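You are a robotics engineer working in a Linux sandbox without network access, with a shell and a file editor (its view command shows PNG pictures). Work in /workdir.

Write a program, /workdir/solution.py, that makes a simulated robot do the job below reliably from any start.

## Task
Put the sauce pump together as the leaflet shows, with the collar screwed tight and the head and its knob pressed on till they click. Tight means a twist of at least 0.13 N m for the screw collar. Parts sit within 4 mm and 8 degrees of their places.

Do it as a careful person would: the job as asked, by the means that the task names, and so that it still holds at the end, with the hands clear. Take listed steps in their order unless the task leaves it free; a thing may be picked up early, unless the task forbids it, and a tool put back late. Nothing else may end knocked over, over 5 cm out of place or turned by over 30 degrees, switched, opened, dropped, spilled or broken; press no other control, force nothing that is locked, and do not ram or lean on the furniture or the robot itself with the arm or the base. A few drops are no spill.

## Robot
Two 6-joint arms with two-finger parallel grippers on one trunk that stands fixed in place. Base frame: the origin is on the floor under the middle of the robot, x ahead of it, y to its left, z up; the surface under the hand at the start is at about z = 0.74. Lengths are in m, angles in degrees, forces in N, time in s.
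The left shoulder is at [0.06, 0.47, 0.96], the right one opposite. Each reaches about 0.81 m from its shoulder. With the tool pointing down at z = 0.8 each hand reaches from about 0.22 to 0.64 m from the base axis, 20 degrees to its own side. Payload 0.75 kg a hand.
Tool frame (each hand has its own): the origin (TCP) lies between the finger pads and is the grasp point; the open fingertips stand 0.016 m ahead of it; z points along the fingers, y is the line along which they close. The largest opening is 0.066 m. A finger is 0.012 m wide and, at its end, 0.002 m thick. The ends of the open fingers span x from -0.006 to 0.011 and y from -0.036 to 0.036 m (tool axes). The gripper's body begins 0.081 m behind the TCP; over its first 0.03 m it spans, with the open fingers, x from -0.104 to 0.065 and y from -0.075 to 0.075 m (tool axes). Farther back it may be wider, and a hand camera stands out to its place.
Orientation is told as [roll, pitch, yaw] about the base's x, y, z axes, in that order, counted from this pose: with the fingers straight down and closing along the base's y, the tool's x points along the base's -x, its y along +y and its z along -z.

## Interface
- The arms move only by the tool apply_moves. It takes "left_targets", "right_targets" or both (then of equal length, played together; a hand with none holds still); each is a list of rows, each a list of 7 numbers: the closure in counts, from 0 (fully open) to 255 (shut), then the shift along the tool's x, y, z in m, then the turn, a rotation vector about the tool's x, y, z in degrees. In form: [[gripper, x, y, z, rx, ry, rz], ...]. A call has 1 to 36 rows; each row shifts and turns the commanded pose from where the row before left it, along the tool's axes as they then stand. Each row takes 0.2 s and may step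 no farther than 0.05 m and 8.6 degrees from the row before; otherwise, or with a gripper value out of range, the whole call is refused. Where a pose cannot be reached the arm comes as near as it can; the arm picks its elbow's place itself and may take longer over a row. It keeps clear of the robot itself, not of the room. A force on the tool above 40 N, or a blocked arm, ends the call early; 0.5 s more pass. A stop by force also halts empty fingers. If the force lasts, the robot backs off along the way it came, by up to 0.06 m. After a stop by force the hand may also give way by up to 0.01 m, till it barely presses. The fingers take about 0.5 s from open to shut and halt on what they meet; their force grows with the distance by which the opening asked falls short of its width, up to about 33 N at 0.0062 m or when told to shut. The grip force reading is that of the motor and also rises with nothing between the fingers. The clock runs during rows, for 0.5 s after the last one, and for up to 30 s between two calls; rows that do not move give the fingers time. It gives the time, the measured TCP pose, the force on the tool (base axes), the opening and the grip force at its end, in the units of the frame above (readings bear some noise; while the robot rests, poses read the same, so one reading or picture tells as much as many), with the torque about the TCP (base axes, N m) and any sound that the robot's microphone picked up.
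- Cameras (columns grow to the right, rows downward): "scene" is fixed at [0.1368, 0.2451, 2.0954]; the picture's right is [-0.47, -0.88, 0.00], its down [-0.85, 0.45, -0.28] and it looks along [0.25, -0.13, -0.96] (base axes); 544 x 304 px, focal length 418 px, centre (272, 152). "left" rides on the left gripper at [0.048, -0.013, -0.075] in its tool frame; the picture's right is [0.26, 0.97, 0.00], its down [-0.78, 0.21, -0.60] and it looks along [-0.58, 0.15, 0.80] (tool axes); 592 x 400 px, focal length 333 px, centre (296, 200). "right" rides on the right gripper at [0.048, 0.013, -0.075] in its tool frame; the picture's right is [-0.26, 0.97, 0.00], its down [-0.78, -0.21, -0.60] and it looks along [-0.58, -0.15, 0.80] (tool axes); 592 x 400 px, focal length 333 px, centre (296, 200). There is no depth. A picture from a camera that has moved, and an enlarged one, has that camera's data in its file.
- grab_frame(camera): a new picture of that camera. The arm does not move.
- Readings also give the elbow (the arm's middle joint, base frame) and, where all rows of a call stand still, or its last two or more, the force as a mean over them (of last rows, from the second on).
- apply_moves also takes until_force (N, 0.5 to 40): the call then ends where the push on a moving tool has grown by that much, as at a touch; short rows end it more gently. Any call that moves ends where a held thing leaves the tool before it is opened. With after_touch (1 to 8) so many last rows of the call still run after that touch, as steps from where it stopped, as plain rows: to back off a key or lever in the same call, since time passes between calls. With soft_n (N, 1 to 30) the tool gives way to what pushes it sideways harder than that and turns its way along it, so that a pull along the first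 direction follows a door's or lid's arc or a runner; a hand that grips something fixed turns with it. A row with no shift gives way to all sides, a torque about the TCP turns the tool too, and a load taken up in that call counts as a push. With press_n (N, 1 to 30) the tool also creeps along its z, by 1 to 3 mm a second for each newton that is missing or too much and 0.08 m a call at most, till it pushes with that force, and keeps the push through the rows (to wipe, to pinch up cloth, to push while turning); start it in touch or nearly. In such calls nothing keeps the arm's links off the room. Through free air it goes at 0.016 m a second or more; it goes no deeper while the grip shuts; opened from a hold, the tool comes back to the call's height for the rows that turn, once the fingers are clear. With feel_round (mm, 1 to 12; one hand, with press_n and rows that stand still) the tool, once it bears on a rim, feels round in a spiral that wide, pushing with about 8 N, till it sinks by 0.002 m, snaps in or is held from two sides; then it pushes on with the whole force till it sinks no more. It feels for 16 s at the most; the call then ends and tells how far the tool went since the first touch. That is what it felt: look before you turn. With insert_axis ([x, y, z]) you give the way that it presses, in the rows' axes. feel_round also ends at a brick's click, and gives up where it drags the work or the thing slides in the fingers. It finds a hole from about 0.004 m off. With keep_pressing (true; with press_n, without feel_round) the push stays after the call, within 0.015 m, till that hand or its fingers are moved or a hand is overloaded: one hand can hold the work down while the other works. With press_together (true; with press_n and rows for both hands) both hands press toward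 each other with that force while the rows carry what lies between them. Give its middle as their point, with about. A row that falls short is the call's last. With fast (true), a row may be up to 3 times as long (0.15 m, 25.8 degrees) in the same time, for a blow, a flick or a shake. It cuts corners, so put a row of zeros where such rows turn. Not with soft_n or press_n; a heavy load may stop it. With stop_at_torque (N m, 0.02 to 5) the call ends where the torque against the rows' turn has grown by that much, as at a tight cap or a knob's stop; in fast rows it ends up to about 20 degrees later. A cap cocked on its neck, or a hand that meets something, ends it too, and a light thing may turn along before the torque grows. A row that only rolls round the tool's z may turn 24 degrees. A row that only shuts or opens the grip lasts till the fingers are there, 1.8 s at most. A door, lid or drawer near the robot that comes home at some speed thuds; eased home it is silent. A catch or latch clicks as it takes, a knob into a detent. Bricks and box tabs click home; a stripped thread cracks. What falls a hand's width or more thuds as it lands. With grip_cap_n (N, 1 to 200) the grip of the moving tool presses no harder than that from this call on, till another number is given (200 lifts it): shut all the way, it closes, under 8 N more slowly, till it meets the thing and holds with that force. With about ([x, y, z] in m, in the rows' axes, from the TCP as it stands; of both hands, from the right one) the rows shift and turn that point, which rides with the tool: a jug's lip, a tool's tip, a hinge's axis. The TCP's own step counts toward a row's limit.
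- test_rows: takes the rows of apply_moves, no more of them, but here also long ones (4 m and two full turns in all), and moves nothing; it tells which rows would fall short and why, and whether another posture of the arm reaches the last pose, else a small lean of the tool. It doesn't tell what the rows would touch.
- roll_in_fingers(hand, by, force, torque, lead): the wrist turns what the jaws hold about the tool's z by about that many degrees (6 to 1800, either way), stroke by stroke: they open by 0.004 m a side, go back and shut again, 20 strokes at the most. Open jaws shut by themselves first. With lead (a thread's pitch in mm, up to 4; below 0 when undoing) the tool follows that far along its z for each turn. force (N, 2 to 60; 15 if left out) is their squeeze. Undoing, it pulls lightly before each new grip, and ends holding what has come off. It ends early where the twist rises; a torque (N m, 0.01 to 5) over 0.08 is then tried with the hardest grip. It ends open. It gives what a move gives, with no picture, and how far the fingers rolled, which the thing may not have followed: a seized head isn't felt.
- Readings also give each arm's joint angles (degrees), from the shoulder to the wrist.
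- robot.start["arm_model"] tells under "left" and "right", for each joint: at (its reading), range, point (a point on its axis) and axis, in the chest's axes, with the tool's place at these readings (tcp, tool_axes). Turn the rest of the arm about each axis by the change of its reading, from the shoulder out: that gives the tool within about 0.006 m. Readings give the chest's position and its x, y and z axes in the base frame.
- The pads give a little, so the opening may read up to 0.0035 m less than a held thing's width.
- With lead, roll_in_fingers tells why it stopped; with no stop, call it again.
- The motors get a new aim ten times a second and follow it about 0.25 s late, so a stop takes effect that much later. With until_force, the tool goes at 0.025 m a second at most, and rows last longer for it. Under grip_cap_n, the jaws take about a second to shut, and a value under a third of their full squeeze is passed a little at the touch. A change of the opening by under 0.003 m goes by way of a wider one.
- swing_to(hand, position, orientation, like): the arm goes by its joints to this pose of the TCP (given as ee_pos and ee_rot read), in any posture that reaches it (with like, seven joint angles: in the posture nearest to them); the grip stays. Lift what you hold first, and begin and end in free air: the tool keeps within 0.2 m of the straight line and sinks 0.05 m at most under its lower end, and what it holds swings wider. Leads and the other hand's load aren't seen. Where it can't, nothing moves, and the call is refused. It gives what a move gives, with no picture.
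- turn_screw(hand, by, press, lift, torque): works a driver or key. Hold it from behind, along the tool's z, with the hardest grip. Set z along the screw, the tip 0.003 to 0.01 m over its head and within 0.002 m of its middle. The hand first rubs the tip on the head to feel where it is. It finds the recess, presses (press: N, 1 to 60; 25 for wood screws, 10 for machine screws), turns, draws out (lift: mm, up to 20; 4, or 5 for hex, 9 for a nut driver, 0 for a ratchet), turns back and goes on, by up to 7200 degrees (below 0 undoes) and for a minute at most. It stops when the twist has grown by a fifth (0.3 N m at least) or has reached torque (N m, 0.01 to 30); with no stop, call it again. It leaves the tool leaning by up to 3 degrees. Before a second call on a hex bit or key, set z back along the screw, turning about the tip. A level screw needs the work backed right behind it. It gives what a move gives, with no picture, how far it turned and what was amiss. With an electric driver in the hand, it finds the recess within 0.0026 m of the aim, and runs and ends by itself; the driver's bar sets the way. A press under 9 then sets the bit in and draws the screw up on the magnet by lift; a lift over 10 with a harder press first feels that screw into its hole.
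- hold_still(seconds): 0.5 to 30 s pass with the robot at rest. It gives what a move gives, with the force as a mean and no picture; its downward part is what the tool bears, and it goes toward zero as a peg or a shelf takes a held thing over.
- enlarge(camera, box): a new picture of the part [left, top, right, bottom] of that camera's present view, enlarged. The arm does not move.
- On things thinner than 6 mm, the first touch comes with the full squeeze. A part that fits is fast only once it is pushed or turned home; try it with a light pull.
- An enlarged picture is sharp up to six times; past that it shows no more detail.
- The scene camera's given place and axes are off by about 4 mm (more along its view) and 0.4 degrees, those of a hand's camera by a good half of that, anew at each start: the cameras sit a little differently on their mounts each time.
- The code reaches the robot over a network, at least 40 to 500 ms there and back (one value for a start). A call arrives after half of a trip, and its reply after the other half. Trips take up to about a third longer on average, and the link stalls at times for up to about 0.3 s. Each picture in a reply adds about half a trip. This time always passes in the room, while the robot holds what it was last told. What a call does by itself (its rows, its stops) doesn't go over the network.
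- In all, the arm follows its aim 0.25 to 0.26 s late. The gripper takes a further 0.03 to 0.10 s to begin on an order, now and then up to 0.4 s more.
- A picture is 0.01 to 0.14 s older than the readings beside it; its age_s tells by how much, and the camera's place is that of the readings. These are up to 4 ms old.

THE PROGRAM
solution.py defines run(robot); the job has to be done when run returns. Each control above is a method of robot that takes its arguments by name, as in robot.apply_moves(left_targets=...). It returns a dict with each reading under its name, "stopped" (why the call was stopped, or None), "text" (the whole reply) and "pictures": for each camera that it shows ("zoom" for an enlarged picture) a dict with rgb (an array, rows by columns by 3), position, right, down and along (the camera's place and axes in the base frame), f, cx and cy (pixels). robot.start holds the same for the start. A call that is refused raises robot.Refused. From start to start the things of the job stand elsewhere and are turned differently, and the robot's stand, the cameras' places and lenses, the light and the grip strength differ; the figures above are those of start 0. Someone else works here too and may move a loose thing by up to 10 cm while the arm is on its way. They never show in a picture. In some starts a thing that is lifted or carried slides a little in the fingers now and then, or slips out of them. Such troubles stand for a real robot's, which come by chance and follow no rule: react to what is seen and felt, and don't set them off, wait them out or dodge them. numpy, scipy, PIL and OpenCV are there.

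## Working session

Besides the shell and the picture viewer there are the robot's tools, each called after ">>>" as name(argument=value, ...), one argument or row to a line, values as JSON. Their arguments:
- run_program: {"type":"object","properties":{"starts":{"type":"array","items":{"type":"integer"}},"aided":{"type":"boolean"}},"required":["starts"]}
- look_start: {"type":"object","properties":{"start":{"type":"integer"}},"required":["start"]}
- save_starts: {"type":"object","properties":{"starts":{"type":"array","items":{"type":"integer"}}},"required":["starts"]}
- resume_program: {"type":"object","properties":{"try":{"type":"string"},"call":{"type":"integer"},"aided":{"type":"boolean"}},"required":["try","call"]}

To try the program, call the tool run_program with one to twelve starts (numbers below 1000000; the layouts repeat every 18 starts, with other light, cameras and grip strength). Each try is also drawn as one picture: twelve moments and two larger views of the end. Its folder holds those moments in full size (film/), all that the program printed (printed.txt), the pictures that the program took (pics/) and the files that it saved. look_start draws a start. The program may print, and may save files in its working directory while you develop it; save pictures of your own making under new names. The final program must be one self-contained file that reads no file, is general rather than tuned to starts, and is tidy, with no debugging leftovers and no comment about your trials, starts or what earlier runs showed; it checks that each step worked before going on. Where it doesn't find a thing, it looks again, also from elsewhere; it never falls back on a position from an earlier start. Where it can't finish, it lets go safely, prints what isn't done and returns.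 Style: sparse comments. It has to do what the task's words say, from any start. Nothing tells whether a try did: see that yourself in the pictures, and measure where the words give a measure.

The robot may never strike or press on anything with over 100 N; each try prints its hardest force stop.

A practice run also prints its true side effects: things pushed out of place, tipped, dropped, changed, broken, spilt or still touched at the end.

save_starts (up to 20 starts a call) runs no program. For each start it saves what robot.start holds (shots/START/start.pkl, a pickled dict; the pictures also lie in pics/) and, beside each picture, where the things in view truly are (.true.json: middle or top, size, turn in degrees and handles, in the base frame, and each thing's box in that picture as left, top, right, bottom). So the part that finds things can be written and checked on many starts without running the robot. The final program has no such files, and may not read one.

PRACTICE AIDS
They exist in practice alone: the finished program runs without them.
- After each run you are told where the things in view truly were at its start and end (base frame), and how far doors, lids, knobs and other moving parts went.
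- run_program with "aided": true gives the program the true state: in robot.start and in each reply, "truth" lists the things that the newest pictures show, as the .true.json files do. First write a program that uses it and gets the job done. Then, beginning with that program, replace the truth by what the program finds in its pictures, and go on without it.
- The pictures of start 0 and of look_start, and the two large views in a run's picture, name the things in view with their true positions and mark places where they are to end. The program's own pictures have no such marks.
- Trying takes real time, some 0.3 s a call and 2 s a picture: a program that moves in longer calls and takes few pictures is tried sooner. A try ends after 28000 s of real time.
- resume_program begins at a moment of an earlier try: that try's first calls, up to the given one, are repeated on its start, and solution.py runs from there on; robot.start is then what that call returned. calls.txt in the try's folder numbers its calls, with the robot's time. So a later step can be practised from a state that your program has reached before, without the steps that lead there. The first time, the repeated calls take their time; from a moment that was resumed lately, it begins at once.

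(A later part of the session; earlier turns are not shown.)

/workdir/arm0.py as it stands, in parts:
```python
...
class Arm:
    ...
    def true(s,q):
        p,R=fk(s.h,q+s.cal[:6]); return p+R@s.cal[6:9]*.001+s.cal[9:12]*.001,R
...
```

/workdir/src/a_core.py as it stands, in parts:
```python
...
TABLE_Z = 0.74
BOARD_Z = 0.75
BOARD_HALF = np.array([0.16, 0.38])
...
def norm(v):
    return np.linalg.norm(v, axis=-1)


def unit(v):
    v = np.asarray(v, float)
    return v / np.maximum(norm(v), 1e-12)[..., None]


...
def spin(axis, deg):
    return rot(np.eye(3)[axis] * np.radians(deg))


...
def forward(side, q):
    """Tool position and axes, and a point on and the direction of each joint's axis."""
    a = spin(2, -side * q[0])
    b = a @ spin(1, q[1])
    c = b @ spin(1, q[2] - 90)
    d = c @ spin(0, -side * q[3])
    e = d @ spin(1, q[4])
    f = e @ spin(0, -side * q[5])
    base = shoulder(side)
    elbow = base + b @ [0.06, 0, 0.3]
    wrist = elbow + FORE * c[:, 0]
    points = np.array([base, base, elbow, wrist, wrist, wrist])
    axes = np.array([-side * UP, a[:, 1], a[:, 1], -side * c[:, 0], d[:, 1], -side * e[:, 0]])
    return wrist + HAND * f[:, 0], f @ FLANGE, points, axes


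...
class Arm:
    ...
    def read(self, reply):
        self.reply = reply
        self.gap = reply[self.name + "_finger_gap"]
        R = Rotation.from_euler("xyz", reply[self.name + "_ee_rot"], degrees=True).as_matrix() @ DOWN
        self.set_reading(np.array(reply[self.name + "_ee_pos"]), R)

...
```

View /workdir/pics/m1.png

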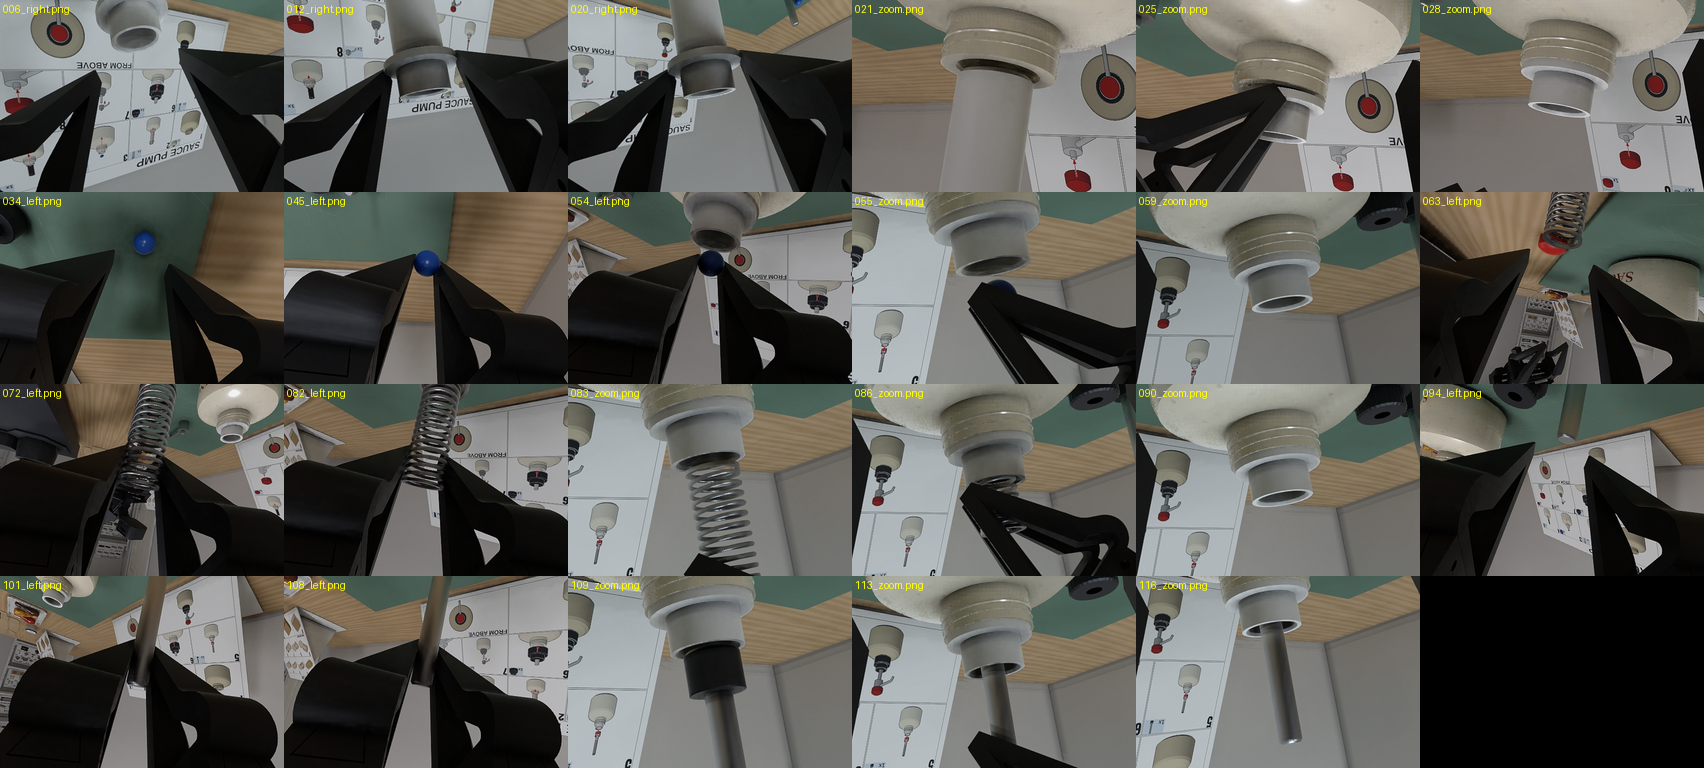

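```bash
cd /workdir && cat > src/b_vision.py <<'E'


# ---------------------------------------------------------------- pictures

BOARD_COLOUR = np.array([85.0, 120.0, 102.0])


def colour_gain(rgb):
    """Channel gains that give the board its plain colour, or None if too little of it shows."""
    px = cv2.GaussianBlur(rgb, (0, 0), 1.5)[::2, ::2].reshape(-1, 3).astype(float)
    tint = (2 * px[:, 1] - 1.5 * px[:, 0] - 0.5 * px[:, 2]) / (px.sum(1) + 30)
    top = np.percentile(tint, 97)
    return BOARD_COLOUR / np.median(px[tint > 0.8 * top], 0) if top > 0.08 else None


class View:
    """A picture with its camera's pose and a mask of the pixels that no hand covers."""

    def __init__(self, picture, gain):
        self.rgb = cv2.GaussianBlur((picture["rgb"] * gain).astype(np.float32), (0, 0), 0.8)
        self.p = np.array(picture["position"], float)
        self.R = Rotation.from_matrix(np.array([picture[k] for k in ("right", "down", "along")]).T).as_matrix()
        self.f, self.centre = picture["f"], np.array([picture["cx"], picture["cy"]]) - 0.5
        self.free = np.zeros(self.rgb.shape[:2], np.uint8)
        self.free[3:-3, 3:-3] = 1

    def project(self, X, pose=None):
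        p, R = pose or (self.p, self.R)
        D = (X - p) @ R
        return self.centre + self.f * D[..., :2] / np.maximum(D[..., 2:], 1e-4)

    def rays(self, u):
        """Directions of pixels in the camera's own axes."""
        return unit(np.concatenate([(u - self.centre) / self.f, np.ones(u.shape[:-1] + (1,))], -1))

    def on_plane(self, u, z):
        d = self.rays(u) @ self.R.T
        return self.p + d * ((z - self.p[2]) / d[..., 2:])

    def scale(self, X):
        """Pixels to the metre at X."""
        return self.f / max((X - self.p) @ self.R[:, 2], 0.02)

    def at(self, image, u):
        h, w = image.shape[:2]
        return image[np.clip(u[..., 1] + 0.5, 0, h - 1).astype(int), np.clip(u[..., 0] + 0.5, 0, w - 1).astype(int)]

    def sees(self, u):
        return self.at(self.free, u) > 0

    def cover(self, solids):
        """Masks out convex solids, each given by its corners."""
        for corners in solids:
            s = np.linspace(0, 0.5, 7)[:, None, None, None]
            X = (corners[:, None] * s + corners * (1 - s)).reshape(-1, 3)
            X = X[(X - self.p) @ self.R[:, 2] > 0.008]
            if len(X) > 2:
                hull = cv2.convexHull(np.clip(self.project(X), -20000, 20000).round().astype(np.int32))
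                cv2.fillConvexPoly(self.free, hull, 0)
                cv2.polylines(self.free, [hull], True, 0, 5)

    def edges_near(self, X, T, reach, rough=0):
        """Looks across each model edge for the picture's edge. Returns its pixel, normal and strength.

        With rough (a length), the edge is the border of a pattern of that period."""
        u = self.project(X)
        t = unit(self.project(X + T * 1e-4) - u)
        n = np.stack([-t[:, 1], t[:, 0]], 1)
        across = np.arange(-reach - 1.5, reach + 1.6, 0.5)
        along = np.linspace(-0.5, 0.5, 13) * rough * self.scale(X.mean(0)) if rough else np.array([-1.5, 0, 1.5])
        grid = u[:, None, None] + n[:, None, None] * across[:, None, None] + t[:, None, None] * along[:, None]
        grid = grid.reshape(len(u), -1, 2).astype(np.float32)
        strip = cv2.remap(self.rgb, grid[..., 0], grid[..., 1], cv2.INTER_LINEAR, borderMode=cv2.BORDER_REPLICATE)
        strip = strip.reshape(len(u), len(across), len(along), 3)
        level = strip.mean((2, 3))[:, 1:-1]
        profile = 2 * strip.std(2) if rough else strip.mean(2)
        slope = norm(profile[:, 2:] - profile[:, :-2])
        if not rough:
            sideways = norm(strip[:, 1:-1, 2] - strip[:, 1:-1, 0]) / 3
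            slope = np.sqrt(np.maximum(slope ** 2 - 2 * sideways ** 2, 0))
        across = across[1:-1]
        strength = slope ** 2 / (slope ** 2 + (2.5 + 0.04 * level) ** 2)
        peak = (slope[:, 1:-1] >= slope[:, :-2]) & (slope[:, 1:-1] > slope[:, 2:])
        merit = peak * (strength * slope ** 0.25)[:, 1:-1] * np.exp(-(across[1:-1] / reach) ** 2)
        i, j = np.arange(len(u)), merit.argmax(1) + 1
        a, b, c = slope[i, j - 1], slope[i, j], slope[i, j + 1]
        offset = across[j] + np.clip(0.25 * (a - c) / np.minimum(a - 2 * b + c, -1e-6), -0.5, 0.5)
        return u + n * offset[:, None], n, strength[i, j] * peak[i, j - 1]


def board_rim(view):
    """Pixels where the green board meets the wooden table."""
    r, g, b = cv2.split(cv2.GaussianBlur(view.rgb, (0, 0), 0.7))
    tint = (g - r) / (g + r + 10)
    green = (tint > 0.06) & (g > b) & (g > 30)
    wood = (tint < -0.045) & (tint > -0.27) & ((r - b) / (r + b + 10) > 0.14) & (r > 60)
    near = cv2.erode(view.free, np.ones((7, 7), np.uint8)) > 0
    for mask in (green, wood):
        mask = cv2.morphologyEx(mask.astype(np.uint8), cv2.MORPH_OPEN, np.ones((4, 4), np.uint8))
        near &= cv2.dilate(mask, np.ones((11, 11), np.uint8)) > 0
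    d, found = g - r, []
    for axis in (0, 1):
        e = np.roll(d, -1, axis)
        y, x = np.nonzero(near & ((d > 0) != (e > 0)))
        w = d[y, x] / (d[y, x] - e[y, x])
        found.append(np.stack([x + w * axis, y + w * (1 - axis)], 1))
    found = np.concatenate(found)
    return found[::len(found) // 150 + 1]


def rim_error(eye, rays, board):
    """Angles by which rays miss the outline of the board, which lies at (x, y, yaw)."""
    turn = spin(2, board[2])
    eye, rays, errors = (eye - [board[0], board[1], 0]) @ turn, rays @ turn, []
    for axis in (0, 1):
        for sign in (-1, 1):
            out = sign * eye[axis] - BOARD_HALF[axis]
            drop = eye[2] - (TABLE_Z if out > 0 else BOARD_Z)
            errors.append((sign * rays[:, axis] * drop - rays[:, 2] * out) / np.hypot(drop, out))
    return np.max(errors, 0)


def find_board(view):
    r, g, b = cv2.split(view.rgb)
    green = ((g - r > 0.09 * (g + r)) & (g > 1.05 * b) & (g > 55)).astype(np.uint8)
    y, x = np.nonzero(cv2.morphologyEx(green, cv2.MORPH_OPEN, np.ones((5, 5), np.uint8)))
    rim = board_rim(view)
    if len(x) < 1000 or len(rim) < 40:
        return None
    spots = view.on_plane(np.stack([x, y], 1).astype(float), BOARD_Z)[:, :2]
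    board = np.append(np.percentile(spots, [2, 98], 0).mean(0), 0)
    rays = view.rays(rim) @ view.R.T
    for scale in (8, 3, 1):
        result = least_squares(lambda b: view.f * rim_error(view.p, rays, b), board, loss="cauchy", f_scale=scale)
        board = result.x
    return board if np.median(abs(result.fun)) < 1.5 else None
E
cat > an10.py <<'E'
import pickle,json
exec(open('src/a_core.py').read()+open('src/b_vision.py').read())
np.set_printoptions(precision=3,suppress=True,linewidth=160)
for k in range(18):
    s=pickle.load(open('shots/%d/start.pkl'%k,'rb')); p=s['pictures']['scene']; g=colour_gain(p['rgb']); v=View(p,g)
    t=[t for t in json.load(open('shots/%d/pics/000_scene.true.json'%k)) if 'crock' in t['name']] if 1 else 0
    b=find_board(v); print(k,g,[colour_gain(s['pictures'][n]['rgb']) for n in ('left','right')],b,len(board_rim(v)))
E
python3 an10.py
```

```text
Traceback (most recent call last):
  File "/workdir/an10.py", line 6, in <module>
    t=[t for t in json.load(open('shots/%d/pics/000_scene.true.json'%k)) if 'crock' in t['name']] if 1 else 0
                                                                                       ~^^^^^^^^
TypeError: string indices must be integers, not 'str'
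```

```bash
cd /workdir && ls && wc -l src/*.py x_base.py && cat src/a_core.py
```

```text
an1.py
an10.py
an2.py
an3.py
an4.py
an5.py
an6.py
an7.py
an8.py
an9.py
arm0.py
arm1.py
e1.py
e2.py
e3.py
e4.py
e5.py
exp_base.py
kin.py
last.py
layouts.pkl
layouts.txt
pics
runs
shots
solution.py
src
start0
util.py
views0.pkl
vis.py
x1.py
x2.py
x3.py
x3b.py
x4.py
x5.py
x6.py
x7.py
x_base.py
  257 src/a_core.py
  136 src/b_vision.py
   21 src/dbg.py
   64 x_base.py
  478 total
"""Puts the sauce pump together: barrel, ball, spring, plunger, collar, head, knob."""
import cv2
import numpy as np
from scipy.optimize import least_squares
from scipy.spatial.transform import Rotation

UP = np.array([0.0, 0.0, 1.0])
TABLE_Z = 0.74
BOARD_Z = 0.75
BOARD_HALF = np.array([0.16, 0.38])


class Trouble(Exception):
    """A step did not work; it may be tried again."""


def norm(v):
    return np.linalg.norm(v, axis=-1)


def unit(v):
    v = np.asarray(v, float)
    return v / np.maximum(norm(v), 1e-12)[..., None]


def wrap(deg):
    return (deg + 180) % 360 - 180


def heading(v):
    return np.degrees(np.arctan2(v[1], v[0]))


def angle(a, b):
    return np.degrees(np.arccos(np.clip(unit(a) @ unit(b), -1, 1)))


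def rot(vec):
    return cv2.Rodrigues(np.asarray(vec, float))[0]


def rotvec(R):
    return Rotation.from_matrix(R).as_rotvec()


def spin(axis, deg):
    return rot(np.eye(3)[axis] * np.radians(deg))


# ---------------------------------------------------------------- kinematics

DOWN = np.diag([-1.0, 1.0, -1.0])
FLANGE = np.array([[0.0, 0, 1], [0, 1, 0], [-1, 0, 0]])
UPPER, FORE, HAND, BEND = np.hypot(0.3, 0.06), 0.3, 0.2, np.arctan2(0.06, 0.3)
STIFFNESS = np.radians([43, 265, 227, 10, 37, 10.4])
JOINT_LOW = np.array([-100, -60, 30, -160, 16, -165])
JOINT_HIGH = np.array([130, 66, 160, 160, 116, 165])
OPENING = 0.066


def shoulder(side):
    return np.array([0.06, 0.47 * side, 0.96])


def tilted(azimuth, tilt):
    """Tool axes with the fingers raised by tilt from straight down, pointing toward azimuth."""
    return spin(2, azimuth) @ spin(1, -tilt) @ DOWN


def forward(side, q):
    """Tool position and axes, and a point on and the direction of each joint's axis."""
    a = spin(2, -side * q[0])
    b = a @ spin(1, q[1])
    c = b @ spin(1, q[2] - 90)
    d = c @ spin(0, -side * q[3])
    e = d @ spin(1, q[4])
    f = e @ spin(0, -side * q[5])
    base = shoulder(side)
    elbow = base + b @ [0.06, 0, 0.3]
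    wrist = elbow + FORE * c[:, 0]
    points = np.array([base, base, elbow, wrist, wrist, wrist])
    axes = np.array([-side * UP, a[:, 1], a[:, 1], -side * c[:, 0], d[:, 1], -side * e[:, 0]])
    return wrist + HAND * f[:, 0], f @ FLANGE, points, axes


def inverse(side, p, R):
    w = p - HAND * R[:, 2] - shoulder(side)
    c = (w @ w - UPPER ** 2 - FORE ** 2) / (2 * UPPER * FORE)
    if abs(c) > 1:
        return None
    e = np.arccos(c)
    lean = np.arctan2(norm(w[:2]), w[2]) - np.arctan2(FORE * np.sin(e), UPPER + FORE * np.cos(e))
    q1, q2 = np.degrees([lean - BEND, e + BEND])
    m = (spin(2, heading(w)) @ spin(1, q1 + q2 - 90)).T @ R @ FLANGE.T
    q3, q4, q5 = np.degrees([np.arctan2(m[1, 0], -m[2, 0]), np.arccos(np.clip(m[0, 0], -1, 1)),
                             np.arctan2(m[0, 1], m[0, 2])])
    return np.array([-side * heading(w), q1, q2, -side * q3, q4, -side * q5])


def closure(gap):
    return int(np.clip(round(255 * (1 - gap / OPENING)), 0, 255))


class Arm:
    """One arm, commanded by its joints, with its friction and its reading errors taken out."""

    def __init__(self, robot, name):
        self.robot, self.name = robot, name
        self.side = 1 if name == "left" else -1
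        self.errors = np.zeros(15)
        self.lens_R = spin(2, -14.8 * self.side) @ np.array([[0, -0.802, -0.5973], [1, 0, 0], [0, -0.5973, 0.802]])
        self.lens_R = Rotation.from_matrix(self.lens_R).as_matrix()
        self.lens_p = np.array([0.048, -0.0133 * self.side, -0.0745])
        self.mount_p, self.mount_R = self.lens_p, self.lens_R
        self.grip, self.aim, self.held = 0, None, None
        self.way = np.zeros(6)
        self.bias = np.zeros((2, 6))
        self.read(robot.start)

    def read(self, reply):
        self.reply = reply
        self.gap = reply[self.name + "_finger_gap"]
        R = Rotation.from_euler("xyz", reply[self.name + "_ee_rot"], degrees=True).as_matrix() @ DOWN
        self.set_reading(np.array(reply[self.name + "_ee_pos"]), R)

    def set_reading(self, p, R):
        q = inverse(self.side, p, R)
        self.q = np.delete(self.reply[self.name + "_joint angles"], 2) if q is None else q
        self.p, self.R = self.pose(self.q)

    def camera(self, q, errors=None):
        e = self.errors if errors is None else errors
        p, R = forward(self.side, q + e[:6])[:2]
        return p + R @ (self.lens_p + e[6:9] / 1000) + e[9:12] / 1000, R @ rot(np.radians(e[12:])) @ self.lens_R

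    def pose(self, q):
        p, R = self.camera(q)
        R = R @ self.mount_R.T
        return p - R @ self.mount_p, R

    def solve(self, p, R):
        e = self.errors
        F = R @ self.mount_R @ self.lens_R.T @ rot(-np.radians(e[12:]))
        q = inverse(self.side, p + R @ self.mount_p - F @ (self.lens_p + e[6:9] / 1000) - e[9:12] / 1000, F)
        return None if q is None else q - e[:6]

    def aim_for(self, q, way, force=None):
        """The command under which joints that move the given way come to rest at q."""
        p, _, points, axes = forward(self.side, q)
        reach = norm(points[2:4, :2] - points[0, :2]) * np.sign([q[1] + 11.3, 1])
        load = 11.0 * reach[0] + 8.5 * reach[1] + 3.3 * (norm(p[:2] - points[0, :2]) - reach[1])
        low = np.array([-0.13, 0.05 * load, 0.15, -0.1, -0.2, -0.2]) + self.bias[0]
        high = np.array([0.11, 0.4 + 0.3 * load, 0.7, 0.25, 0.25, 0.2]) + self.bias[1]
        aim = q - (low + high) / 2 + way * (high - low) / 2
        if force is not None:
            aim = aim + (axes * np.cross(p - points, force)).sum(1) / STIFFNESS
        return aim

    def swing(self, q):
        aim = self.aim_for(q, np.zeros(6))
        p, R = forward(self.side, aim)[:2]
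        rpy = Rotation.from_matrix(R @ DOWN).as_euler("xyz", degrees=True)
        try:
            self.read(self.robot.swing_to(hand=self.name, position=p.tolist(), orientation=rpy.tolist(),
                                          like=np.insert(aim, 2, 0).tolist()))
        except self.robot.Refused:
            raise Trouble("the %s arm finds no way" % self.name)
        self.aim, self.way = aim, np.zeros(6)
        if self.reply["stopped"]:
            self.aim = self.q
            raise Trouble(self.reply["stopped"])

    def play(self, aims, **options):
        """Runs through joint commands, one to a row. Returns why it stopped, or None."""
        rows = []
        p0, R0 = forward(self.side, self.aim)[:2]
        for aim in aims:
            p1, R1 = forward(self.side, aim)[:2]
            turn = rotvec(R0.T @ R1)
            n = int(max(norm(p1 - p0) / 0.045, np.degrees(norm(turn)) / 8)) + 1
            for k in range(n):
                shift = (R0 @ rot(turn * k / n)).T @ (p1 - p0) / n
                rows.append([self.grip] + shift.tolist() + np.degrees(turn / n).tolist())
            p0, R0 = p1, R1
        self.aim, self.sounds = aims[-1], ""
        for k in range(0, len(rows), 36):
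            self.read(self.robot.apply_moves(**{self.name + "_targets": rows[k:k + 36]}, **options))
            self.sounds += str(self.reply.get("heard", ""))
            if self.reply["stopped"]:
                self.aim, self.way = self.q, np.zeros(6)
                return self.reply["stopped"]
            if any("out of reach" in key for key in self.reply):
                self.aim = self.q
                self.swing(self.q)
                return "out of reach"
        return None

    def follow(self, path, force=None, **options):
        aims, last = [], self.q
        for q in path:
            self.way = np.clip(self.way + (q - last) / [0.04, 0.08, 0.06, 0.15, 0.12, 0.15], -1, 1)
            aims.append(self.aim_for(q, self.way, force))
            last = q
        return self.play(aims, **options)

    def straight(self, p, R, step=0.012, start=None):
        p0, R0 = (self.p, self.R) if start is None else start
        turn = rotvec(R @ R0.T)
        n = int(max(norm(p - p0) / step, np.degrees(norm(turn)) / 4)) + 1
        path = [self.solve(p0 + (p - p0) * k / n, rot(turn * k / n) @ R0) for k in range(1, n + 1)]
        if any(q is None for q in path):
            raise Trouble("the %s arm does not reach" % self.name)
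        return path

    def line(self, p, R=None, step=0.012, **options):
        stop = self.follow(self.straight(p, self.R if R is None else R, step), **options)
        if stop:
            raise Trouble(stop)

    def sweep(self, a, b):
        """Joint path from a to b that starts and ends gently."""
        far = max(norm(self.pose(a)[0] - self.pose(b)[0]) / 0.03, (abs(b - a) / [4, 4, 5, 9, 6, 9]).max())
        s = np.linspace(0, 1, int(far) + 3)[1:]
        return [a + (b - a) * k for k in 0.4 * s + 0.6 * s * s * (3 - 2 * s)]

    def stroke(self, p, R, tip=np.zeros(3), tol=0.0005, tries=6):
        """Brings the tool's point tip to p. The joints stick, so each try comes down from a short run-up."""
        q = self.solve(p - R @ tip, R)
        lower = self.solve(p - R @ tip - 0.01 * UP, R)
        if q is None or lower is None:
            raise Trouble("the %s arm does not reach" % self.name)
        way = np.where(lower - q < -0.02, -1.0, 1.0)
        back = np.array([0.7, 3.5, 2.0, 1.3, 2.0, 1.3])
        for k in range(tries):
            aim = self.aim_for(q, way)
            stop = self.play([aim - way * back * s for s in (1, 1, 0.3, 0, 0)])
            if stop:
                raise Trouble(stop)
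            self.way = way
            miss = self.p + self.R @ tip - p
            self.bias[(way < 0).astype(int), range(6)] += np.clip(self.q - q, -0.6, 0.6) * 0.6 / (1 + 0.4 * k)
            self.bias = np.clip(self.bias, -0.7, 0.7)
            if norm(miss[:2]) < tol * (1 + 0.12 * k) and abs(miss[2]) < 3 * tol:
                break

    def rest(self):
        """Takes the strain off the joints, so that they stop creeping."""
        self.way = np.zeros(6)
        return self.play([self.aim_for(self.q, self.way)])

    def fingers(self, gap, rows=2, **options):
        self.grip = closure(gap)
        self.way = np.zeros(6)
        return self.play([self.aim_for(self.q, self.way)] * rows, **options)

    def facing(self, p):
        return heading(p - shoulder(self.side))
```

```bash
cd /workdir && cat src/b_vision.py && cat an10.py && cat src/dbg.py
```

```text
# ---------------------------------------------------------------- pictures

BOARD_COLOUR = np.array([85.0, 120.0, 102.0])


def colour_gain(rgb):
    """Channel gains that give the board its plain colour, or None if too little of it shows."""
    px = cv2.GaussianBlur(rgb, (0, 0), 1.5)[::2, ::2].reshape(-1, 3).astype(float)
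    tint = (2 * px[:, 1] - 1.5 * px[:, 0] - 0.5 * px[:, 2]) / (px.sum(1) + 30)
    top = np.percentile(tint, 97)
    return BOARD_COLOUR / np.median(px[tint > 0.8 * top], 0) if top > 0.08 else None


class View:
    """A picture with its camera's pose and a mask of the pixels that no hand covers."""

    def __init__(self, picture, gain):
        self.rgb = cv2.GaussianBlur((picture["rgb"] * gain).astype(np.float32), (0, 0), 0.8)
        self.p = np.array(picture["position"], float)
        self.R = Rotation.from_matrix(np.array([picture[k] for k in ("right", "down", "along")]).T).as_matrix()
        self.f, self.centre = picture["f"], np.array([picture["cx"], picture["cy"]]) - 0.5
        self.free = np.zeros(self.rgb.shape[:2], np.uint8)
        self.free[3:-3, 3:-3] = 1

    def project(self, X, pose=None):
        p, R = pose or (self.p, self.R)
        D = (X - p) @ R
        return self.centre + self.f * D[..., :2] / np.maximum(D[..., 2:], 1e-4)

    def rays(self, u):
        """Directions of pixels in the camera's own axes."""
        return unit(np.concatenate([(u - self.centre) / self.f, np.ones(u.shape[:-1] + (1,))], -1))

    def on_plane(self, u, z):
        d = self.rays(u) @ self.R.T
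        return self.p + d * ((z - self.p[2]) / d[..., 2:])

    def scale(self, X):
        """Pixels to the metre at X."""
        return self.f / max((X - self.p) @ self.R[:, 2], 0.02)

    def at(self, image, u):
        h, w = image.shape[:2]
        return image[np.clip(u[..., 1] + 0.5, 0, h - 1).astype(int), np.clip(u[..., 0] + 0.5, 0, w - 1).astype(int)]

    def sees(self, u):
        return self.at(self.free, u) > 0

    def cover(self, solids):
        """Masks out convex solids, each given by its corners."""
        for corners in solids:
            s = np.linspace(0, 0.5, 7)[:, None, None, None]
            X = (corners[:, None] * s + corners * (1 - s)).reshape(-1, 3)
            X = X[(X - self.p) @ self.R[:, 2] > 0.008]
            if len(X) > 2:
                hull = cv2.convexHull(np.clip(self.project(X), -20000, 20000).round().astype(np.int32))
                cv2.fillConvexPoly(self.free, hull, 0)
                cv2.polylines(self.free, [hull], True, 0, 5)

    def edges_near(self, X, T, reach, rough=0):
        """Looks across each model edge for the picture's edge. Returns its pixel, normal and strength.

        With rough (a length), the edge is the border of a pattern of that period."""
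        u = self.project(X)
        t = unit(self.project(X + T * 1e-4) - u)
        n = np.stack([-t[:, 1], t[:, 0]], 1)
        across = np.arange(-reach - 1.5, reach + 1.6, 0.5)
        along = np.linspace(-0.5, 0.5, 13) * rough * self.scale(X.mean(0)) if rough else np.array([-1.5, 0, 1.5])
        grid = u[:, None, None] + n[:, None, None] * across[:, None, None] + t[:, None, None] * along[:, None]
        grid = grid.reshape(len(u), -1, 2).astype(np.float32)
        strip = cv2.remap(self.rgb, grid[..., 0], grid[..., 1], cv2.INTER_LINEAR, borderMode=cv2.BORDER_REPLICATE)
        strip = strip.reshape(len(u), len(across), len(along), 3)
        level = strip.mean((2, 3))[:, 1:-1]
        profile = 2 * strip.std(2) if rough else strip.mean(2)
        slope = norm(profile[:, 2:] - profile[:, :-2])
        if not rough:
            sideways = norm(strip[:, 1:-1, 2] - strip[:, 1:-1, 0]) / 3
            slope = np.sqrt(np.maximum(slope ** 2 - 2 * sideways ** 2, 0))
        across = across[1:-1]
        strength = slope ** 2 / (slope ** 2 + (2.5 + 0.04 * level) ** 2)
        peak = (slope[:, 1:-1] >= slope[:, :-2]) & (slope[:, 1:-1] > slope[:, 2:])
        merit = peak * (strength * slope ** 0.25)[:, 1:-1] * np.exp(-(across[1:-1] / reach) ** 2)
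        i, j = np.arange(len(u)), merit.argmax(1) + 1
        a, b, c = slope[i, j - 1], slope[i, j], slope[i, j + 1]
        offset = across[j] + np.clip(0.25 * (a - c) / np.minimum(a - 2 * b + c, -1e-6), -0.5, 0.5)
        return u + n * offset[:, None], n, strength[i, j] * peak[i, j - 1]


def board_rim(view):
    """Pixels where the green board meets the wooden table."""
    r, g, b = cv2.split(cv2.GaussianBlur(view.rgb, (0, 0), 0.7))
    tint = (g - r) / (g + r + 10)
    green = (tint > 0.06) & (g > b) & (g > 30)
    wood = (tint < -0.045) & (tint > -0.27) & ((r - b) / (r + b + 10) > 0.14) & (r > 60)
    near = cv2.erode(view.free, np.ones((7, 7), np.uint8)) > 0
    for mask in (green, wood):
        mask = cv2.morphologyEx(mask.astype(np.uint8), cv2.MORPH_OPEN, np.ones((4, 4), np.uint8))
        near &= cv2.dilate(mask, np.ones((11, 11), np.uint8)) > 0
    d, found = g - r, []
    for axis in (0, 1):
        e = np.roll(d, -1, axis)
        y, x = np.nonzero(near & ((d > 0) != (e > 0)))
        w = d[y, x] / (d[y, x] - e[y, x])
        found.append(np.stack([x + w * axis, y + w * (1 - axis)], 1))
    found = np.concatenate(found)
    return found[::len(found) // 150 + 1]


def rim_error(eye, rays, board):
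    """Angles by which rays miss the outline of the board, which lies at (x, y, yaw)."""
    turn = spin(2, board[2])
    eye, rays, errors = (eye - [board[0], board[1], 0]) @ turn, rays @ turn, []
    for axis in (0, 1):
        for sign in (-1, 1):
            out = sign * eye[axis] - BOARD_HALF[axis]
            drop = eye[2] - (TABLE_Z if out > 0 else BOARD_Z)
            errors.append((sign * rays[:, axis] * drop - rays[:, 2] * out) / np.hypot(drop, out))
    return np.max(errors, 0)


def find_board(view):
    r, g, b = cv2.split(view.rgb)
    green = ((g - r > 0.09 * (g + r)) & (g > 1.05 * b) & (g > 55)).astype(np.uint8)
    y, x = np.nonzero(cv2.morphologyEx(green, cv2.MORPH_OPEN, np.ones((5, 5), np.uint8)))
    rim = board_rim(view)
    if len(x) < 1000 or len(rim) < 40:
        return None
    spots = view.on_plane(np.stack([x, y], 1).astype(float), BOARD_Z)[:, :2]
    board = np.append(np.percentile(spots, [2, 98], 0).mean(0), 0)
    rays = view.rays(rim) @ view.R.T
    for scale in (8, 3, 1):
        result = least_squares(lambda b: view.f * rim_error(view.p, rays, b), board, loss="cauchy", f_scale=scale)
        board = result.x
    return board if np.median(abs(result.fun)) < 1.5 else None
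import pickle,json
exec(open('src/a_core.py').read()+open('src/b_vision.py').read())
np.set_printoptions(precision=3,suppress=True,linewidth=160)
for k in range(18):
    s=pickle.load(open('shots/%d/start.pkl'%k,'rb')); p=s['pictures']['scene']; g=colour_gain(p['rgb']); v=View(p,g)
    t=[t for t in json.load(open('shots/%d/pics/000_scene.true.json'%k)) if 'crock' in t['name']] if 1 else 0
    b=find_board(v); print(k,g,[colour_gain(s['pictures'][n]['rgb']) for n in ('left','right')],b,len(board_rim(v)))


import pickle, time as _time
class Logged:
    def __init__(s,robot): s._r=robot; s.start=robot.start; s.Refused=robot.Refused; s.log=[]; s.truth={}; s.note(robot.start)
    def note(s,r):
        for t in r.get('truth',[]): s.truth[t['name'].split()[-1]]=t
    def __getattr__(s,n):
        def f(**k):
            try: r=getattr(s._r,n)(**k)
            except s.Refused as e: print('   REFUSED',n,e); raise
            s.log.append((n,k,{a:({c:{x:y for x,y in p.items() if x!='rgb'} for c,p in b.items()} if a=='pictures' else b) for a,b in r.items() if a!='text'}))
            s.note(r)
            ex={a:b for a,b in r.items() if any(w in a for w in ('heard','reach','stopped ','short'))}
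            if ex: print('   [%d]'%len(s.log),ex)
            return r
        return f
    def save(s): pickle.dump(s.log,open('log.pkl','wb'))
    def T(s,n): t=s.truth[n]; return '%s %s yaw %s tilt %s'%(n,t['centre'],t['yaw'],t['tilt'])
np.set_printoptions(precision=4,suppress=True,linewidth=160,floatmode='fixed',sign=' ')
def mm(v): return '('+' '.join('%.1f'%x for x in np.ravel(v)*1000)+')'
```

```bash
cd /workdir && cat x_base.py && cat vis.py && cat util.py last.py
```

```text
CAL0={'left':[0.09,-0.16,0.44,-0.47,-1.38,-1.7,5.4,.3,-5.5,-4.44,.47,1.46,-.19,0,0],'right':[1.65,-.07,.48,-5.48,.51,-.33,-2.1,1.6,-.7,4.01,3.9,1.52,0,.54,0]}
C=np.array([.505,.01,.75])
def setup(robot):
    robot=Logged(robot); L=Arm(robot,'left'); R=Arm(robot,'right')
    for a in (L,R): a.errors=np.array(CAL0[a.name]); a.read(robot.start); a.grip=0
    return robot,L,R
def go(a,p,R):
    q=a.solve(np.array(p),R)
    if a.aim is None: a.swing(q)
    else:
        s=a.follow(a.sweep(a.q,q))
        if s: print('GO',s)
def watch(o,t,dist=.24,tilt=42):
    R=tilted(o.facing(t)-o.side*9,tilt); go(o,t-R@o.mount_R[:,2]*dist-R@o.mount_p,R)
def zoom(o,t,size):
    p,R=o.camera(o.q); D=(t-p)@R; u=np.array([296,200])+333*D[:2]/D[2]; w=333*size/D[2]/2
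    return o.robot.enlarge(camera=o.name,box=[int(max(u[0]-w*1.48,0)),int(max(u[1]-w,0)),int(min(u[0]+w*1.48,592)),int(min(u[1]+w,400))])
def pick(a,name,g,width,ahead=0.,daz=0,tilt=45,top=1.0,az=None):
    R=tilted(a.facing(g)+daz if az is None else az,tilt); p=g-R[:,2]*ahead
    a.grip=closure(width+.02)
    go(a,p+[0,0,.13]-R[:,2]*.02,R)
    a.line(p+[0,0,.03],R); a.robot.grab_frame(camera=a.name); a.stroke(p+[0,0,.000],R,tol=.0008)
    print(name,'at',mm(a.p-p),a.q); a.fingers(0,5); print('  gap',a.gap,mm(a.p-p))
    off=a.R.T@(g-a.p)
    a.line(np.array([a.p[0],a.p[1],top]),R,step=.02); a.robot.grab_frame(camera=a.name); print('  lifted',a.robot.T(name),a.p+a.R@off,a.gap)
    return off
def park(a): go(a,[0.3,0.3*a.side,1.05],tilted(-20*a.side,20))
def over(a,o,name,off,below,ztop,az=None,C=C):
    R=tilted(a.facing(C) if az is None else az,45); p=np.array([C[0],C[1],ztop+below])-R@off
    go(a,p+[0,0,.04],R); watch(o,np.array([C[0],C[1],ztop+.01]))
    a.stroke(p+[0,0,.003],R); a.robot.grab_frame(camera=a.name)
    zoom(o,np.array([C[0],C[1],ztop+.01]),.08); print('  over',a.robot.T(name),mm(a.p-p))
    return p,R
def insert(a,o,name,off,below,ztop,depth,az=None,C=C):
    p,R=over(a,o,name,off,below,ztop,az,C)
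    if depth>0:
        q=a.q.copy(); q[1]+=.7; a.play([a.aim_for(q,np.array([0,1,0,0,0,0]))]*2); print('  enter',mm(a.p-p))
        a.line(p-[0,0,depth],R,step=.005); print('  down',mm(a.p-p),a.reply[a.name+'_wrist_force'])
        zoom(o,np.array([C[0],C[1],ztop]),.1); print('  in',a.robot.T(name))
    return p,R
def release(a,o,name,ztop):
    a.fingers(a.gap+.016,4)
    a.line(a.p-a.R[:,2]*.05+[0,0,.03]); zoom(o,np.array([C[0],C[1],ztop]),.1); print('  end',a.robot.T(name),'calls',len(a.robot.log))
def pick2(a,name,dz,width,ahead=0.,daz=0,tilt=45,top=1.0,az=None,fn=None):
    a.grip=closure(width+.02)
    for k in range(4):
        a.robot.grab_frame(camera='scene')
        t=a.robot.truth[name]; c=np.array(t['centre']); g=c+[0,0,dz] if fn is None else fn(t)
        R=tilted(a.facing(g)+daz if az is None else az,tilt); p=g-R[:,2]*ahead
        go(a,p+[0,0,.13]-R[:,2]*.02,R)
        a.line(p+[0,0,.04]-R[:,2]*.02,R); a.robot.grab_frame(camera=a.name)
        if norm(np.array(a.robot.truth[name]['centre'])-c)<.003: break
        print('moved',a.robot.T(name)); a.line(a.p+[0,0,.1])
    a.line(p+[0,0,.015],R)
    a.stroke(p+[0,0,.000],R,tol=.0008)
    print(name,'at',mm(a.p-p),a.q); a.fingers(0,5); print('  gap',a.gap,mm(a.p-p))
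    off=a.R.T@(g-a.p)
    a.line(np.array([a.p[0],a.p[1],top]),R,step=.02); a.robot.grab_frame(camera=a.name); print('  lifted',a.robot.T(name),a.p+a.R@off,a.gap)
    return off
def arc(a,g,a0,a1,tilt,dz=0,step=6,ahead=.004):
    n=int(abs(a1-a0)/step)+1; out=[]
    for k in range(1,n+1):
        R=tilted(a0+(a1-a0)*k/n,tilt); out.append(a.solve(g+[0,0,dz*k/n]-R[:,2]*ahead,R))
    return out
import numpy as np, cv2
from scipy.spatial.transform import Rotation as Rot
from scipy.optimize import least_squares
from scipy.ndimage import map_coordinates
def unit(v): return v/np.linalg.norm(v,axis=-1,keepdims=True)
def rotv(v): return Rot.from_rotvec(v).as_matrix()
class View:
    def __init__(s,pic,rgb=None):
        s.rgb=pic['rgb'] if rgb is None else rgb
        s.p=np.array(pic['position'],float)
        s.R=Rot.from_matrix(np.array([pic['right'],pic['down'],pic['along']]).T).as_matrix()
        s.f=pic['f']; s.c=np.array([pic['cx'],pic['cy']])-.5
        s.img=cv2.GaussianBlur(s.rgb.astype(np.float32),(0,0),.8)
    def project(s,X,p=None,R=None):
        D=(np.asarray(X)-(s.p if p is None else p))@(s.R if R is None else R)
        return s.c+s.f*D[...,:2]/np.maximum(D[...,2:],1e-3)
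    def rays(s,u,R=None):
        u=np.asarray(u,float)
        return unit(np.concatenate([(u-s.c)/s.f,np.ones(u.shape[:-1]+(1,))],-1))@(s.R if R is None else R).T
    def on_plane(s,u,z):
        d=s.rays(u); return s.p+d*((z-s.p[2])/d[...,2:])
def frame(axis):
    a=unit(np.asarray(axis,float)); e=unit(np.cross([0,1.,0] if abs(a[1])<.9 else [1.,0,0],a))
    return np.array([e,np.cross(a,e),a]).T
def inside(prof,P,m):
    r=np.hypot(P[...,0],P[...,1]); z=P[...,2]; out=np.zeros(r.shape,bool)
    for (r0,z0),(r1,z1) in zip(prof,np.roll(prof,-1,0)):
        if z0!=z1: out^=((z0>z)!=(z1>z))&(r<r0+(z-z0)*(r1-r0)/(z1-z0))
    return out
def lathe(prof,rings,walls,eye,step):
    """points, tangents, tags in the part's frame"""
    P=[];T=[];N=[];K=[]
    for i in rings:
        r,z=prof[i]; t=np.linspace(0,2*np.pi,int(np.clip(2*np.pi*r/step,12,90)),endpoint=False)
        a=unit(prof[i]-prof[i-1]);b=unit(prof[(i+1)%len(prof)]-prof[i]); n=unit(np.array([a[1]+b[1],-a[0]-b[0]]))
        P.append(np.c_[r*np.cos(t),r*np.sin(t),z+0*t]);T.append(np.c_[-np.sin(t),np.cos(t),0*t]);N.append(np.c_[n[0]*np.cos(t),n[0]*np.sin(t),n[1]+0*t])
        K.append(np.c_[i+0*t,0*t])
    for i in walls:
        (r0,z0),(r1,z1)=prof[i],prof[i+1]; k=(r1-r0)/(z1-z0)
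        c=(r0+k*(eye[2]-z0))/np.hypot(eye[0],eye[1])
        if abs(c)>=1: continue
        w=np.linspace(0,1,int(np.clip(abs(z1-z0)/step,2,40))+2)[1:-1]
        for sg in (-1,1):
            t=np.arctan2(eye[1],eye[0])+sg*np.arccos(c); e=np.array([np.cos(t),np.sin(t),0])
            P.append(np.outer(r0+w*(r1-r0),e)+np.outer(z0+w*(z1-z0),[0,0,1])); T.append(np.tile(unit(k*e+[0,0,1]),(len(w),1))); N.append(np.tile(e,(len(w),1)))
            K.append(np.c_[i+0*w,w])
    P,T,N,K=map(np.concatenate,(P,T,N,K))
    d=unit(eye-P); size=np.hypot(np.ptp(prof[:,1]),2*prof[:,0].max())
    hid=inside(prof,(P+N*4e-4)[:,None]+d[:,None]*(size*np.linspace(.08,1,36)**2)[:,None],0).any(1)
    return P[~hid],T[~hid],K[~hid]
def search(img,u,t,reach):
    n=np.c_[-t[:,1],t[:,0]]; o=np.arange(-reach-1,reach+1.01,.5)
    pts=u[:,None,None]+n[:,None,None]*o[None,:,None,None]+t[:,None,None]*np.array([-1.5,0,1.5])[None,None,:,None]
    q=pts.reshape(len(u),-1,2).astype(np.float32)
    v=cv2.remap(img,q[...,0],q[...,1],cv2.INTER_LINEAR,borderMode=cv2.BORDER_REPLICATE).reshape(len(u),len(o),3,-1).mean(2)
    g=np.linalg.norm(v[:,2:]-v[:,:-2],axis=-1); o=o[1:-1]
    peak=(g[:,1:-1]>=g[:,:-2])&(g[:,1:-1]>g[:,2:])
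    sc=np.where(peak,np.sqrt(g[:,1:-1])*np.exp(-.5*(o[1:-1]/(.7*reach))**2),0)
    j=sc.argmax(1)+1; i=np.arange(len(u)); a,b,c=g[i,j-1],g[i,j],g[i,j+1]
    off=o[j]+.25*(a-c)/np.minimum(a-2*b+c,-1e-6)
    return n,np.where(sc.max(1)>0,off,0),np.where(sc.max(1)>0,b,0)
def board_rim(v):
    I=cv2.GaussianBlur(v.rgb.astype(np.float32),(0,0),1.0); r,g,b=I[...,0],I[...,1],I[...,2]
    ch=(g-r)/(g+r+10)
    green=(ch>.03)&(g>b-3)&(g>25); wood=(ch<-.045)&((r-b)/(r+b+10)>.14)&(r>50)&(ch>-.25)
    k=np.ones((5,5),np.uint8)
    green=cv2.morphologyEx(green.astype(np.uint8),cv2.MORPH_OPEN,k); wood=cv2.morphologyEx(wood.astype(np.uint8),cv2.MORPH_OPEN,k)
    k=np.ones((11,11),np.uint8)
    near=(cv2.dilate(green,k)&cv2.dilate(wood,k))>0
    d=g-r; U=[]
    for ax in (0,1):
        e=np.roll(d,-1,ax); m=near&((d>0)!=(e>0)); m[-1]=m[:,-1]=False
        y,x=np.nonzero(m); w=d[m]/(d[m]-e[m]); U.append(np.c_[x+w*ax,y+w*(1-ax)])
    return np.concatenate(U)
def rim_error(p,D,c,yaw=0,half=(.16,.38),z=(.74,.75)):
    """angles between rays and the outline of the board"""
    co,si=np.cos(yaw),np.sin(yaw); A=np.array([[co,-si,0],[si,co,0],[0,0,1]])
    p=(p-[c[0],c[1],0])@A; D=D@A; E=[]
    for ax in (0,1):
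        for sg in (-1,1):
            a=np.zeros(3); a[ax]=sg*half[ax]; a[2]=z[0] if sg*p[ax]>half[ax] else z[1]
            t=np.zeros(3); t[1-ax]=1
            n=unit(np.cross(a-p,t)); n*=np.sign(n[ax]*sg)*np.sign(p[2]-a[2])
            E.append(D@n)
    return np.max(E,0)
from PIL import Image, ImageDraw
import numpy as np
def mont(fs,n,out,scale=1.0,labels=None):
    ims=[Image.open(f) if isinstance(f,str) else (Image.fromarray(f) if isinstance(f,np.ndarray) else f) for f in fs]
    if scale!=1: ims=[i.resize((int(i.width*scale),int(i.height*scale)),Image.LANCZOS) for i in ims]
    w=max(i.width for i in ims);h=max(i.height for i in ims)
    M=Image.new('RGB',(w*n,h*((len(ims)+n-1)//n)))
    d=ImageDraw.Draw(M)
    for k,i in enumerate(ims):
        M.paste(i,((k%n)*w,(k//n)*h))
        l = labels[k] if labels else (fs[k].split('/')[-1] if isinstance(fs[k],str) else None)
        if l: d.text(((k%n)*w+3,(k//n)*h+3),str(l),fill=(255,255,0))
    M.save(out)
import sys,glob
from util import *
d=sorted(glob.glob('runs/*'))[-1] if len(sys.argv)<4 else glob.glob('runs/'+sys.argv[3]+'*')[0]
fs=sorted(glob.glob(d+'/pics/*.png'))
mont(fs,int(sys.argv[1]),'pics/m1.png',float(sys.argv[2]))
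```

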